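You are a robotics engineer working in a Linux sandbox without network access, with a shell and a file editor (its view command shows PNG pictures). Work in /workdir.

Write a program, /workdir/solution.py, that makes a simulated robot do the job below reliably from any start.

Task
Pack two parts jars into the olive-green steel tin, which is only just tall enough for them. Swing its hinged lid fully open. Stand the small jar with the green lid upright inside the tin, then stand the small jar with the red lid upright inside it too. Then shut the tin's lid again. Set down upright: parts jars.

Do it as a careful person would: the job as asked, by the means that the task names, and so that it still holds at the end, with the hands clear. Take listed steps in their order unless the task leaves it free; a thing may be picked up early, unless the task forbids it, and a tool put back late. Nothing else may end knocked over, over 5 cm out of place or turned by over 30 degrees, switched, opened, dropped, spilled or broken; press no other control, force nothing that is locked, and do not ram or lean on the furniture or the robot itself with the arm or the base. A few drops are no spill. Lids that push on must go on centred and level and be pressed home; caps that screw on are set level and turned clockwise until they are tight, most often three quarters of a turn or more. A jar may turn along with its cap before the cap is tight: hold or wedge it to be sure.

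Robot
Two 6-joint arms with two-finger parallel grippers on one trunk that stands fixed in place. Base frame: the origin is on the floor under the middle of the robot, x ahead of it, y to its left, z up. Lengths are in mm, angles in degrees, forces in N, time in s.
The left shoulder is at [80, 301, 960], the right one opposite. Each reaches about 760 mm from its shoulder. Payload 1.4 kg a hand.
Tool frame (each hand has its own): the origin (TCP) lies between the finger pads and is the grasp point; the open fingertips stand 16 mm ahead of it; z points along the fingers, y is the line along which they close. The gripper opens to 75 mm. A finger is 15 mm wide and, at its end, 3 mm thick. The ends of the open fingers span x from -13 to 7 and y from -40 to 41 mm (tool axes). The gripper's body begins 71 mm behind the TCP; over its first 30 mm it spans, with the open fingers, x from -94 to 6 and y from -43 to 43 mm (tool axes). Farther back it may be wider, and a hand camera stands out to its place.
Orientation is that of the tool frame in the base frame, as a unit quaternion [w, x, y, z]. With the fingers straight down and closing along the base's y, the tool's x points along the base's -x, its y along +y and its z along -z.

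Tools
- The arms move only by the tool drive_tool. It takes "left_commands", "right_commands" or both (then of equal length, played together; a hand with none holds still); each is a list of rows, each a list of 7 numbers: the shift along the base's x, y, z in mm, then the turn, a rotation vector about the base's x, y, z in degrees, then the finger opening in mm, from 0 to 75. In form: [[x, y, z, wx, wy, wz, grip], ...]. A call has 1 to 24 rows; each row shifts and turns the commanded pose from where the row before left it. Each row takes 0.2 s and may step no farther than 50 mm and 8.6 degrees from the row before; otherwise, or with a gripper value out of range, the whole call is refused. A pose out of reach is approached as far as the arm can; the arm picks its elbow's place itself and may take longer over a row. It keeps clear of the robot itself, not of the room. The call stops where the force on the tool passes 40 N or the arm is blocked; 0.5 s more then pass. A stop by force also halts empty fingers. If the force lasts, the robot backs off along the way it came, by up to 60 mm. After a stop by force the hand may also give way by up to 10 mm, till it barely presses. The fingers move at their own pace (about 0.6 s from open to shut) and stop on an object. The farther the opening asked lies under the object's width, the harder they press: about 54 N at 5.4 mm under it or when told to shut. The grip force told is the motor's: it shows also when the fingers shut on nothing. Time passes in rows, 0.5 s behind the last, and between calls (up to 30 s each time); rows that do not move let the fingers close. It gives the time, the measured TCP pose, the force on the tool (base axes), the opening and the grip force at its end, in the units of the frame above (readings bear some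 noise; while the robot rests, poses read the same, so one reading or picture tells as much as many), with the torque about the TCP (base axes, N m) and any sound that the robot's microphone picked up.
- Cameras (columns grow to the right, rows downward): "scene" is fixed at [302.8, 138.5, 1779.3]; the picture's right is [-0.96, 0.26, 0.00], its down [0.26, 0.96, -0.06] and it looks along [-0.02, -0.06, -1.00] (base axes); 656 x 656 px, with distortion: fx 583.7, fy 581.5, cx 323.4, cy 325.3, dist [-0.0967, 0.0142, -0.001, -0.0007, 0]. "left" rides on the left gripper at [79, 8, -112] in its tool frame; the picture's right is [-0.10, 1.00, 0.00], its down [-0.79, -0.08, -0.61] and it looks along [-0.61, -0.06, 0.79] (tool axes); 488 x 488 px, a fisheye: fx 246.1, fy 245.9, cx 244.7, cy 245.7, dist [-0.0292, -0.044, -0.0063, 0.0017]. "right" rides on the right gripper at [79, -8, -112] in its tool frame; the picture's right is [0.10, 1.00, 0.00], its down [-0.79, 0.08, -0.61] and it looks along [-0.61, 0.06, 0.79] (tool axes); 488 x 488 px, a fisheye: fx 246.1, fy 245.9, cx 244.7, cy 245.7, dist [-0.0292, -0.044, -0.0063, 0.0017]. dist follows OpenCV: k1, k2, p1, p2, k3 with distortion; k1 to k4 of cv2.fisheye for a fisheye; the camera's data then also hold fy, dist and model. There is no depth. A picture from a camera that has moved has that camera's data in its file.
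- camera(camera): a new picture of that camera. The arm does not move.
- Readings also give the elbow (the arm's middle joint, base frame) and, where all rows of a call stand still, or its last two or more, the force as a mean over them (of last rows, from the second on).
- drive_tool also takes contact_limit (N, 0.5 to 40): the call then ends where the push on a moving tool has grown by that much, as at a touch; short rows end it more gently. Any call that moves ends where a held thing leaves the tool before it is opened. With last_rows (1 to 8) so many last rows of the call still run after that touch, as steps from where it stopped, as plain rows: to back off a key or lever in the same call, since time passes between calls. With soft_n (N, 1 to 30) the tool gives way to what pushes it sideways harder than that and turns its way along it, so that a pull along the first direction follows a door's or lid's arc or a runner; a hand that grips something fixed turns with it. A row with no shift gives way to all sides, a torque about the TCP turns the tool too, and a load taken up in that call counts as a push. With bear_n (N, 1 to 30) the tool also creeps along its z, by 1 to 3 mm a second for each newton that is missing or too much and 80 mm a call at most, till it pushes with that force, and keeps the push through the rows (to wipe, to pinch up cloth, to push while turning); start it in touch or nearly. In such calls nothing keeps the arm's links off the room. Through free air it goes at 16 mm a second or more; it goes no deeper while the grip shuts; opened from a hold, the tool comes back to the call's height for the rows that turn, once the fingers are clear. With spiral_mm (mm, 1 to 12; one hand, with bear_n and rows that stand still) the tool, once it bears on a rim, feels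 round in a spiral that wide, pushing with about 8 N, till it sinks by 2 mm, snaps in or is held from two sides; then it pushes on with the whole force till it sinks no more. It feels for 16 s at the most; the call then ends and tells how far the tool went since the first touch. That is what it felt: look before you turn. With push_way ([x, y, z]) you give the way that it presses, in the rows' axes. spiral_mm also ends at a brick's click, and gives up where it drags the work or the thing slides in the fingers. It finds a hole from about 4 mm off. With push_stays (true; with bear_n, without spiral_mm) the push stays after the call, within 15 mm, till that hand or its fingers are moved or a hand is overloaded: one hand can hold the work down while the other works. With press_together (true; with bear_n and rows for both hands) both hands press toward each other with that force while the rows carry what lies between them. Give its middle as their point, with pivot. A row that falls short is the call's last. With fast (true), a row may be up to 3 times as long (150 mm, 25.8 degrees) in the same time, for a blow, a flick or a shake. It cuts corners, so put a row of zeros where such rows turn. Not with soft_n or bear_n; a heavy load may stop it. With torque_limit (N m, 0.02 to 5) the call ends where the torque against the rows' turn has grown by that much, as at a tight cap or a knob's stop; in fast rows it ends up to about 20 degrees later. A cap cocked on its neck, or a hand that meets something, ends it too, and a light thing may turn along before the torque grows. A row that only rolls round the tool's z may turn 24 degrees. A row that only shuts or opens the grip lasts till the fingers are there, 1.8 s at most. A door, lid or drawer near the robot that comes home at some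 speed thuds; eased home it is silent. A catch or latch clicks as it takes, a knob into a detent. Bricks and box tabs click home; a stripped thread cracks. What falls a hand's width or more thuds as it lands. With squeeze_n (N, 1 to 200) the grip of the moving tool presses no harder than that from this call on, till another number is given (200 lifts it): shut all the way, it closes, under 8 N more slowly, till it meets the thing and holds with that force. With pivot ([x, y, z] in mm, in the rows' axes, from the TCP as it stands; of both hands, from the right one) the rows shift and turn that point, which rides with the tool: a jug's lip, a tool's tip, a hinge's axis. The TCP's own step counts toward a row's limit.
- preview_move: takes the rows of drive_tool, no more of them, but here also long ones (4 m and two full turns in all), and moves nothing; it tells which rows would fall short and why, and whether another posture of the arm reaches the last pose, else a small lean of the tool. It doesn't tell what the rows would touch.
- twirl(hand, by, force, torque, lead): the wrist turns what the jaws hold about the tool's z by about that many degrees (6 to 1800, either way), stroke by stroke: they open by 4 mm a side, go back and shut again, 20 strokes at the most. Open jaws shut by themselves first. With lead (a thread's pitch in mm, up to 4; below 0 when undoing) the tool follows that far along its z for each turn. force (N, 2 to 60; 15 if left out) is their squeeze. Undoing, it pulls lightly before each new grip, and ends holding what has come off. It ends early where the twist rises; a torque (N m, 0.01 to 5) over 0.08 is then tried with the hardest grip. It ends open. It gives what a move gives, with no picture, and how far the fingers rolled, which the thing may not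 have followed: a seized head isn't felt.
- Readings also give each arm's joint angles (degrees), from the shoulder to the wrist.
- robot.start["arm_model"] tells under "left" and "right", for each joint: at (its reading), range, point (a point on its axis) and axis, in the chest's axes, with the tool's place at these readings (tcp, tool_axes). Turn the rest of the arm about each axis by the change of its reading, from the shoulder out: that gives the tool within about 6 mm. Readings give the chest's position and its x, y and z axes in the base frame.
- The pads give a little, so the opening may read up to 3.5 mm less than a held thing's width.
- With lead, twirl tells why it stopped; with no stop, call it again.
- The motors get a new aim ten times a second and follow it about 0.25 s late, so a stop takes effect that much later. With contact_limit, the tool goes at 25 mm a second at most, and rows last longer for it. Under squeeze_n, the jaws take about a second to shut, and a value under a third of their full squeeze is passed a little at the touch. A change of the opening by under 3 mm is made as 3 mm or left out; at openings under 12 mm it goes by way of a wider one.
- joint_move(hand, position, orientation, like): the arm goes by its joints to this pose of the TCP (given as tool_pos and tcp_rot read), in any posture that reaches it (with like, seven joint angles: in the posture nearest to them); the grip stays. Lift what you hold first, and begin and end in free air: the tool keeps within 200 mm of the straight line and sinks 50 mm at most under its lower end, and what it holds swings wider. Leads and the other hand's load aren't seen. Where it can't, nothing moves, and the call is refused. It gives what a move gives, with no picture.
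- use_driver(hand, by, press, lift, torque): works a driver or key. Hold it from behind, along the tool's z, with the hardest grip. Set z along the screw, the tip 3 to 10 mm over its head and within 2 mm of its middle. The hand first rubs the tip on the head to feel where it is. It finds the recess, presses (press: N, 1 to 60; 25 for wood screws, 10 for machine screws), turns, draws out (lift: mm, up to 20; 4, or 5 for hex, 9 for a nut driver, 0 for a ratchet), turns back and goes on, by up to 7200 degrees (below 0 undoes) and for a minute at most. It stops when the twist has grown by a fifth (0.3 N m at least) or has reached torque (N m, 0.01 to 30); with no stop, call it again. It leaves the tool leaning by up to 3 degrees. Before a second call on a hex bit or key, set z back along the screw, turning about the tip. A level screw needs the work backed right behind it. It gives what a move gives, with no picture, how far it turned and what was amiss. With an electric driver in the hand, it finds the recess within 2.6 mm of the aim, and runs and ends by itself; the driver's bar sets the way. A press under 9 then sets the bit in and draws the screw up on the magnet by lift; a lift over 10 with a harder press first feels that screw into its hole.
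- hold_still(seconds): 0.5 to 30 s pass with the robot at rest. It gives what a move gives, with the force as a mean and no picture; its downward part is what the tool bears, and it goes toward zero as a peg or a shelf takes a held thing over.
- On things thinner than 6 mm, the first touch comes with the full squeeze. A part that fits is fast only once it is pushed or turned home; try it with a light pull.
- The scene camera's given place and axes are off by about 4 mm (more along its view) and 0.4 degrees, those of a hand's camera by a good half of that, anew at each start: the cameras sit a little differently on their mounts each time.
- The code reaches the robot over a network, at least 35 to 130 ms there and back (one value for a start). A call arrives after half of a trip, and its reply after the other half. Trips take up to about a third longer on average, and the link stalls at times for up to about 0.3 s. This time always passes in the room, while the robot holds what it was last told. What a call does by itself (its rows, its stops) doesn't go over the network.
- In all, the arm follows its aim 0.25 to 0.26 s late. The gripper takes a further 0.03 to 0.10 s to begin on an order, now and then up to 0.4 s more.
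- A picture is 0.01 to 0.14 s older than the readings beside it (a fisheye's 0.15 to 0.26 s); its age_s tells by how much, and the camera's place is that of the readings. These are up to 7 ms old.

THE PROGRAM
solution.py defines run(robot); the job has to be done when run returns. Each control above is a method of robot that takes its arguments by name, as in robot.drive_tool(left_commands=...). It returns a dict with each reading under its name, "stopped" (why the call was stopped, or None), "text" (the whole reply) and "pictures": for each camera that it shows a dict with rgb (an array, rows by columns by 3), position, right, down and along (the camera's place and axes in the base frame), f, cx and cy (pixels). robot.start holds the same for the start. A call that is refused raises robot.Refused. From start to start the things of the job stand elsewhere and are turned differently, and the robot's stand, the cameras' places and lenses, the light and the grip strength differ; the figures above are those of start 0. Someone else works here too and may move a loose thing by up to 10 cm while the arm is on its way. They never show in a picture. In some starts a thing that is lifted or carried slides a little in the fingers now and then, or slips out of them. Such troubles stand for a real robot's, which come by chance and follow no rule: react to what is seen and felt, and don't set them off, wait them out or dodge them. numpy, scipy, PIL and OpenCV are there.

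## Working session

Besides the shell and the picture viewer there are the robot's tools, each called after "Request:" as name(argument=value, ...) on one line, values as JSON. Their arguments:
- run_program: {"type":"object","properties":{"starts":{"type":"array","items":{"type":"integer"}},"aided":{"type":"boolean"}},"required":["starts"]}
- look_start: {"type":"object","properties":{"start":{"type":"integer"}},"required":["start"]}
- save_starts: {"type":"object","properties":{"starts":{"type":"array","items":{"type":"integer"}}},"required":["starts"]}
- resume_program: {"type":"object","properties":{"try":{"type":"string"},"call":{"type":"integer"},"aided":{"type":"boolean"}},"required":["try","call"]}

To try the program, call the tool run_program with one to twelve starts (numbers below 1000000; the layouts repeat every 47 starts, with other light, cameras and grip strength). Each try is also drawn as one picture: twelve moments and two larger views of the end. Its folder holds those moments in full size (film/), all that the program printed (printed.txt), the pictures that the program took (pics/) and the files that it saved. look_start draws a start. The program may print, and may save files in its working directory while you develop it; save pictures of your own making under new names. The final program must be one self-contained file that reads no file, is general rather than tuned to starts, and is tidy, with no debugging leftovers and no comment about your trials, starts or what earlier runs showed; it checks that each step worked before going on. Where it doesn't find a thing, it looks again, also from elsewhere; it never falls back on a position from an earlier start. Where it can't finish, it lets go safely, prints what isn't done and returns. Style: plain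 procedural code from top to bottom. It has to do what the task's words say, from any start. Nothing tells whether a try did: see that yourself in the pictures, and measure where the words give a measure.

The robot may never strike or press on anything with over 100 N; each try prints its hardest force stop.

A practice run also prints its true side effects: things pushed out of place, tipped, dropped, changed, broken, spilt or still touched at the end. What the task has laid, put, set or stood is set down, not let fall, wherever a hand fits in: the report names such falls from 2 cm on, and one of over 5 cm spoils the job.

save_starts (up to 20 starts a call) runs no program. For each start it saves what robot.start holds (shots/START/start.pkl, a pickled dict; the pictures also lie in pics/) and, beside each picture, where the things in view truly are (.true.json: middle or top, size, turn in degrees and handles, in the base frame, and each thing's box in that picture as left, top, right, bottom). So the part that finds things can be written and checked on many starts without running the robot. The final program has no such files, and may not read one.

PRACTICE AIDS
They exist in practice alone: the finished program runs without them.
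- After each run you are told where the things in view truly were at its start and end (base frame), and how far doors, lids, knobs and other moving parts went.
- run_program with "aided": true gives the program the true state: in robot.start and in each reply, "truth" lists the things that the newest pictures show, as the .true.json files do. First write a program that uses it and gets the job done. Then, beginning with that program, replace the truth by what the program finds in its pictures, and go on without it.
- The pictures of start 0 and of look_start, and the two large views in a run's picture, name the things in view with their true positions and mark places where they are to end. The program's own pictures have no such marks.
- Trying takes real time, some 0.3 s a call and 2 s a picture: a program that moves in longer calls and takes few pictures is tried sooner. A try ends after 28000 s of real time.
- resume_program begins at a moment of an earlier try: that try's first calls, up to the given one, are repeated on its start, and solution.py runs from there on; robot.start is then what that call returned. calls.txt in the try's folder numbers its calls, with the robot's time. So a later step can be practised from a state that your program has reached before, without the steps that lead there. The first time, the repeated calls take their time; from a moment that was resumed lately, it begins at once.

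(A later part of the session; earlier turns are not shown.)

Request:
run_program(starts=[39974,275271,240176])

```text
start 39974: the program ran to its end; ended at 218 s after 127 calls; force stops 0; side effects: none; picture: runs/056_start39974/film.png
truly, at the start (base frame, mm): battery tin lid middle [443.0, 1.0, 814.0], turned to -0.0 degrees (shut 0.0, open 100.0); M5 parts jar middle [580.0, -70.0, 777.0], turned -45.0 degrees; M3 parts jar middle [339.0, 170.0, 777.0], turned -45.0 degrees; red jar lid middle [339.0, 170.0, 802.0], turned -45.0 degrees; steel battery tin middle [445.0, 7.0, 781.0], turned -16.0 degrees; circuit board middle [456.0, 357.0, 756.0], turned -53.0 degrees; parts dish middle [518.0, 309.0, 762.0], turned -45.0 degrees; circuit board middle [403.0, 410.0, 756.0], turned -39.0 degrees; green jar lid middle [580.0, -70.0, 802.0], turned -45.0 degrees; radio throttle stick middle [607.0, 262.0, 811.0], turned to -25.0 degrees (shut -25.0, open 25.0); radio yaw gimbal middle [615.0, 270.0, 788.0], turned to 0.0 degrees (shut -25.0, open 25.0); radio power button middle [645.0, 235.0, 792.0], slid to -0.0 (shut 0.0, open 2.0); radio controller middle [649.0, 240.0, 774.0], turned -45.0 degrees; radio pitch stick middle [680.0, 205.0, 814.0], turned to -0.0 degrees (shut -25.0, open 25.0); radio roll gimbal middle [680.0, 205.0, 788.0], turned to 0.0 degrees (shut -25.0, open 25.0)
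truly, at the end (base frame, mm): battery tin lid middle [443.0, 2.0, 814.0], turned to -0.0 degrees (shut 0.0, open 100.0); steel battery tin top [445.0, 8.0, 752.0], turned -17.0 degrees; circuit board middle [403.0, 410.0, 756.0], turned -39.0 degrees; soldering iron cord middle [249.0, 612.0, 756.0]; iron stand middle [410.0, 580.0, 775.0], turned -45.0 degrees; circuit board middle [456.0, 357.0, 756.0], turned -53.0 degrees; solder wire tube middle [490.0, 501.0, 757.0], turned 25.0 degrees; nail brush middle [555.0, 463.0, 767.0], turned 35.0 degrees; parts dish middle [518.0, 309.0, 762.0], turned -45.0 degrees; brass wool middle [548.0, 598.0, 769.0], slid to -0.0 (shut 0.0, open 7.0); brass wool tip cleaner middle [548.0, 598.0, 761.0], turned -45.0 degrees; insulating tape middle [608.0, 396.0, 759.0], turned -45.0 degrees; radio throttle stick middle [607.0, 262.0, 811.0], turned to -25.0 degrees (shut -25.0, open 25.0); radio arm switch middle [630.0, 302.0, 803.0], turned to -20.0 degrees (shut -20.0, open 20.0)
truly, parts that move: battery tin lid turns from 0 (shut) to 100 (open) degrees: -0 at the start, -0 to 100 on the way, -0 at the end; radio throttle stick turns from -25 (shut) to 25 (open) degrees: -25 at the start, -25 to -25 on the way, -25 at the end; radio yaw gimbal turns from -25 (shut) to 25 (open) degrees: 0 at the start, 0 to 0 on the way, 0 at the end; radio power button slides from 0 (shut) to 2 (open) mm: -0 at the start, -0 to -0 on the way, -0 at the end; radio pitch stick turns from -25 (shut) to 25 (open) degrees: -0 at the start, -0 to -0 on the way, -0 at the end; radio roll gimbal turns from -25 (shut) to 25 (open) degrees: 0 at the start, 0 to 0 on the way, 0 at the end; soldering station switch turns from -20 (shut) to 20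 (open) degrees: -20 at the start, -20 to -20 on the way, -20 at the end; soldering temperature dial turns from -125 (shut) to 125 (open) degrees: -125 at the start, -125 to -125 on the way, -125 at the end
Done: both jars stand in the tin and its lid is shut.

start 275271: the program ran to its end; ended at 214 s after 127 calls; force stops 0; side effects: none; picture: runs/056_start275271/film.png
truly, at the start (base frame, mm): battery tin lid middle [577.0, -35.0, 814.0], turned to -0.0 degrees (shut 0.0, open 100.0); M5 parts jar middle [647.0, -208.0, 777.0], turned -45.0 degrees; M3 parts jar middle [407.0, 32.0, 777.0], turned -45.0 degrees; red jar lid middle [407.0, 32.0, 802.0], turned -45.0 degrees; circuit board middle [421.0, 322.0, 756.0], turned -53.0 degrees; parts dish middle [483.0, 274.0, 762.0], turned -45.0 degrees; steel battery tin middle [572.0, -32.0, 781.0], turned 58.0 degrees; radio throttle stick middle [571.0, 227.0, 811.0], turned to -25.0 degrees (shut -25.0, open 25.0); circuit board middle [368.0, 375.0, 756.0], turned -39.0 degrees; green jar lid middle [647.0, -208.0, 802.0], turned -45.0 degrees; radio yaw gimbal middle [580.0, 235.0, 788.0], turned to 0.0 degrees (shut -25.0, open 25.0); radio power button middle [609.0, 200.0, 792.0], slid to -0.0 (shut 0.0, open 2.0); radio arm switch middle [594.0, 266.0, 803.0], turned to -20.0 degrees (shut -20.0, open 20.0); radio controller middle [614.0, 204.0, 774.0], turned -45.0 degrees; radio pitch stick middle [645.0, 170.0, 814.0], turned to -0.0 degrees (shut -25.0, open 25.0)
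truly, at the end (base frame, mm): battery tin lid middle [573.0, -31.0, 814.0], turned to -0.0 degrees (shut 0.0, open 100.0); M3 parts jar middle [590.0, -6.0, 779.0], turned 50.0 degrees; soldering iron middle [384.0, 553.0, 790.0], turned 45.0 degrees; circuit board middle [368.0, 375.0, 756.0], turned -39.0 degrees; soldering iron cord middle [213.0, 576.0, 756.0]; iron stand middle [375.0, 545.0, 775.0], turned -45.0 degrees; solder wire tube middle [455.0, 466.0, 757.0], turned 25.0 degrees; circuit board middle [421.0, 322.0, 756.0], turned -53.0 degrees; soldering station switch middle [376.0, 684.0, 833.0], turned to -20.0 degrees (shut -20.0, open 20.0); soldering temperature dial middle [342.0, 727.0, 828.0], turned to -125.0 degrees (shut -125.0, open 125.0); nail brush middle [520.0, 428.0, 767.0], turned 35.0 degrees; brass wool middle [512.0, 562.0, 769.0], slid to -0.0 (shut 0.0, open 7.0); parts dish middle [483.0, 274.0, 762.0], turned -45.0 degrees; brass wool tip cleaner middle [512.0, 562.0, 761.0], turned -45.0 degrees; soldering station middle [374.0, 728.0, 785.0], turned -45.0 degrees; insulating tape middle [573.0, 361.0, 759.0], turned -45.0 degrees
truly, parts that move: battery tin lid turns from 0 (shut) to 100 (open) degrees: -0 at the start, -0 to 99.7 on the way, -0 at the end; radio throttle stick turns from -25 (shut) to 25 (open) degrees: -25 at the start, -25 to -25 on the way, -25 at the end; radio yaw gimbal turns from -25 (shut) to 25 (open) degrees: 0 at the start, 0 to 0 on the way, 0 at the end; radio power button slides from 0 (shut) to 2 (open) mm: -0 at the start, -0 to -0 on the way, -0 at the end; radio arm switch turns from -20 (shut) to 20 (open) degrees: -20 at the start, -20 to -20 on the way, -20 at the end; radio pitch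 stick turns from -25 (shut) to 25 (open) degrees: -0 at the start, -0 to -0 on the way, -0 at the end; soldering station switch turns from -20 (shut) to 20 (open) degrees: -20 at the start, -20 to -20 on the way, -20 at the end; soldering temperature dial turns from -125 (shut) to 125 (open) degrees: -125 at the start, -125 to -125 on the way, -125 at the end
Done: both jars stand in the tin and its lid is shut.

start 240176: the program ran to its end; ended at 370 s after 205 calls; force stops 0; side effects: none; picture: runs/056_start240176/film.png
truly, at the start (base frame, mm): battery tin lid middle [377.0, 124.0, 814.0], turned to -0.0 degrees (shut 0.0, open 100.0); M5 parts jar middle [495.0, -57.0, 777.0], turned -45.0 degrees; M3 parts jar middle [255.0, 184.0, 777.0], turned -45.0 degrees; red jar lid middle [255.0, 184.0, 802.0], turned -45.0 degrees; circuit board middle [350.0, 392.0, 756.0], turned -53.0 degrees; parts dish middle [412.0, 344.0, 762.0], turned -45.0 degrees; steel battery tin middle [373.0, 129.0, 781.0], turned 39.0 degrees; circuit board middle [297.0, 445.0, 756.0], turned -39.0 degrees; green jar lid middle [495.0, -57.0, 802.0], turned -45.0 degrees; radio yaw gimbal middle [509.0, 305.0, 788.0], turned to 0.0 degrees (shut -25.0, open 25.0); radio arm switch middle [524.0, 337.0, 803.0], turned to -20.0 degrees (shut -20.0, open 20.0); radio controller middle [543.0, 275.0, 774.0], turned -45.0 degrees; radio pitch stick middle [574.0, 240.0, 814.0], turned to -0.0 degrees (shut -25.0, open 25.0); solder wire tube middle [384.0, 537.0, 757.0], turned 25.0 degrees; nail brush middle [449.0, 499.0, 767.0], turned 35.0 degrees; insulating tape middle [502.0, 431.0, 759.0], turned -45.0 degrees
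truly, at the end (base frame, mm): battery tin lid middle [382.0, 123.0, 814.0], turned to -0.0 degrees (shut 0.0, open 100.0); circuit board middle [297.0, 445.0, 756.0], turned -39.0 degrees; circuit board middle [350.0, 392.0, 756.0], turned -53.0 degrees; soldering iron middle [313.0, 624.0, 790.0], turned 45.0 degrees; solder wire tube middle [384.0, 537.0, 757.0], turned 25.0 degrees; parts dish middle [412.0, 344.0, 762.0], turned -45.0 degrees; iron stand middle [304.0, 615.0, 775.0], turned -45.0 degrees; nail brush middle [449.0, 499.0, 767.0], turned 35.0 degrees; radio throttle stick middle [501.0, 297.0, 811.0], turned to -25.0 degrees (shut -25.0, open 25.0); soldering iron cord middle [143.0, 647.0, 756.0]; radio arm switch middle [524.0, 337.0, 803.0], turned to -20.0 degrees (shut -20.0, open 20.0); insulating tape middle [502.0, 431.0, 759.0], turned -45.0 degrees; radio yaw gimbal middle [509.0, 305.0, 788.0], turned to 0.0 degrees (shut -25.0, open 25.0); brass wool middle [442.0, 633.0, 769.0], slid to -0.0 (shut 0.0, open 7.0); brass wool tip cleaner middle [442.0, 633.0, 761.0], turned -45.0 degrees; radio power button middle [539.0, 270.0, 792.0], slid to -0.0 (shut 0.0, open 2.0)
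truly, parts that move: battery tin lid turns from 0 (shut) to 100 (open) degrees: -0 at the start, -0 to 100 on the way, -0 at the end; radio yaw gimbal turns from -25 (shut) to 25 (open) degrees: 0 at the start, 0 to 0 on the way, 0 at the end; radio arm switch turns from -20 (shut) to 20 (open) degrees: -20 at the start, -20 to -20 on the way, -20 at the end; radio pitch stick turns from -25 (shut) to 25 (open) degrees: -0 at the start, -0 to -0 on the way, -0 at the end; brass wool slides from 0 (shut) to 7 (open) mm: -0 at the start, -0 to -0 on the way, -0 at the end; soldering station switch turns from -20 (shut) to 20 (open) degrees: -20 at the start, -20 to -20 on the way, -20 at the end; radio throttle stick turns from -25 (shut) to 25 (open) degrees: -25 at the start, -25 to -25 on the way, -25 at the end; radio power button slides from 0 (shut) to 2 (open) mm: -0 at the start, -0 to -0 on the way, -0 at the end
Done: both jars stand in the tin and its lid is shut.
```

```bash
cd /workdir && python3 dev/packed.py runs/056_*; for r in runs/05[2-6]_*; do cmp -s $r/solution.py solution.py || echo "differs $r"; done; python3 - <<'EOF'
import glob
# scene pictures and hand-picture counts per try, to spot retries
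for r in sorted(glob.glob('runs/05[2-6]_*')):
    n=len(glob.glob(r+'/pics/*scene.png')); t=open(r+'/calls.txt').read().split('\n')
    last=[l for l in t if l.strip()][-1].split()
    print(r.split('start')[-1], n, last[1], end=' | ')
EOF
echo; head -30 solution.py; grep -n -i "start [0-9]\|trial\|debug\|TODO\|earlier\|practice" solution.py; grep -n "print(" solution.py
```

```text
11670 6 215.9 | 356883 6 207.5 | 502877 6 209.3 | 666710 6 190.1 | 282752 6 212.6 | 292766 6 216.4 | 304765 6 213.9 | 482935 8 248.4 | 729547 6 211.2 | 729872 6 209.6 | 808357 6 215.2 | 951711 6 223.4 | 413868 6 190.9 | 483039 6 207.3 | 576239 6 228.3 | 612056 6 211.6 | 730983 9 290.1 | 829729 7 229.9 | 857826 6 212.8 | 91916 7 297.1 | 40 6 207.9 | 41 6 218.3 | 42 12 410.3 | 43 6 203.4 | 44 6 197.7 | 45 6 206.9 | 46 6 222.0 | 240176 10 369.7 | 275271 6 214.3 | 39974 6 218.0 | 
"""Open the olive tin, stand the green-lidded and the red-lidded jar in it, and shut it again.

Lengths are in mm. Poses are 4 x 4 matrices. The tin's frame stands on the bench under its middle,
with x along the hinge and y toward the hinge. A jar's frame lies in the middle of its lid's top.
"""
import contextlib

import cv2
import numpy as np
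from scipy.spatial.transform import Rotation

BENCH = 750.0
TIN_HALF = np.array([75.0, 55.0, 31.0])
HINGE = np.array([0.0, 57.0, 63.0])
LID_MIDDLE = np.array([0.0, -57.4, -3.5])   # seen from the hinge, with the lid shut
LID_HALF = np.array([77.3, 56.9, 5.0])
BAR = np.array([0.0, -87.0, 22.2])          # the handle's bar, seen from the hinge
BAR_HALF = 22.0
BAR_RADIUS = 3.0
ROD = np.array([0.0, 1.2, 0.3])             # the hinge's rod
ROD_HALF = 60.0
ROD_RADIUS = 2.6
LID_OPEN = 100.0
JAR_RADIUS = 23.0
JAR_HEIGHT = 58.0
CAP_RADIUS = 22.5
CAP_HEIGHT = 11.0

HANDS = ("left", "right")
ARM_BASE = {"left": np.array([60.0, 300.0, 960.0]), "right": np.array([60.0, -300.0, 960.0])}
1236:    trials = tool_pose(hand, joints_of(rig, hand) + np.vstack([np.zeros(6), np.eye(6)])) @ before @ seen
1237:    misses = np.hstack([(trials - known)[:, :3, 3], turn_vector(trials[:, :3, :3] @ known[:3, :3].T)])
1614:    print(f"Not done, as {reason}: " + ", ".join(left or ["the tin is not back in its place"]) + ".")
1654:            print("Done: both jars stand in the tin and its lid is shut.")
```

View /workdir/pics/a.png

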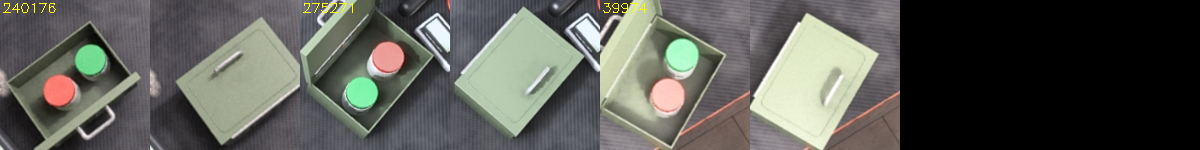

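View /workdir/runs/056_start240176/film.png

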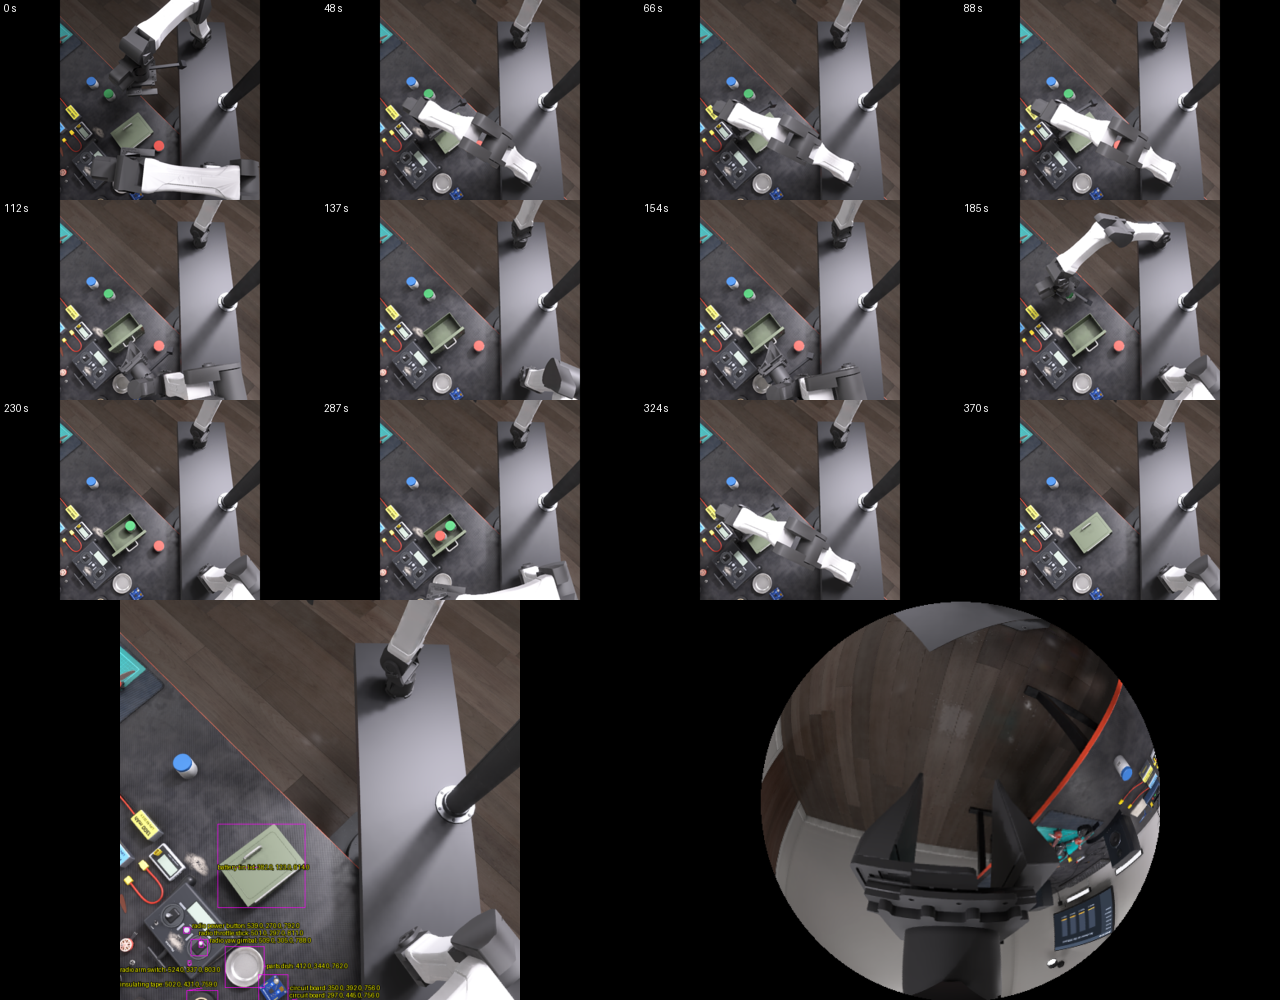

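```bash
cd /workdir && python3 - <<'EOF'
import glob, cv2, numpy as np
rows=[]
for r in ('053_start482935','054_start730983','054_start91916','054_start829729'):
    fs=sorted(glob.glob(f'runs/{r}/pics/*scene.png'))[1:]
    t=[]
    for f in fs:
        im=cv2.resize(cv2.imread(f)[90:560,60:530],(190,190),interpolation=cv2.INTER_AREA)
        cv2.putText(im,r.split('start')[1]+' '+f.split('/')[-1][:3],(2,12),0,0.42,(0,255,255),1); t.append(im)
    while len(t)<8: t.append(t[0]*0)
    rows.append(np.hstack(t))
cv2.imwrite('pics/a.png',np.vstack(rows))
EOF
```

```text
(no output)
```

View /workdir/pics/a.png

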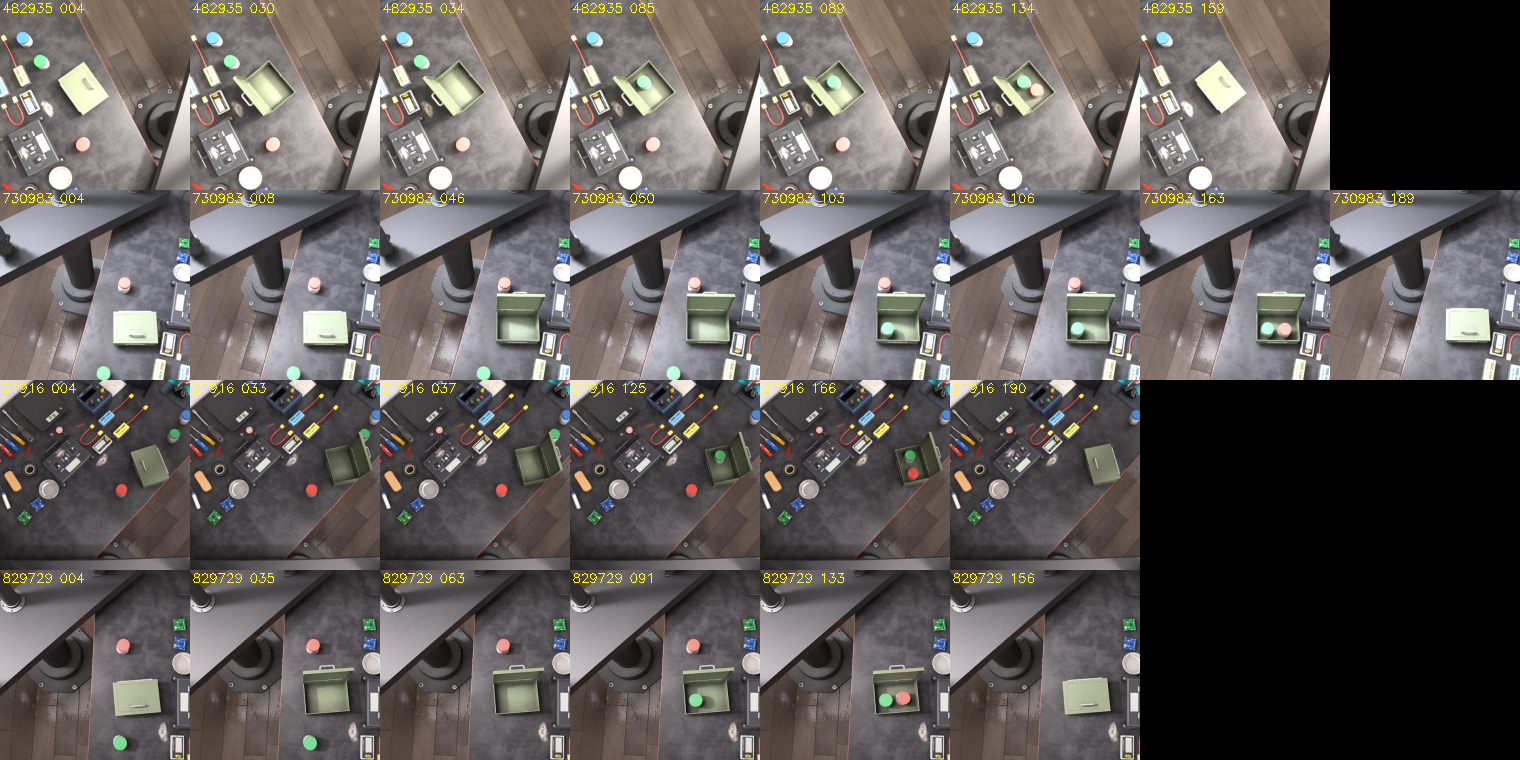

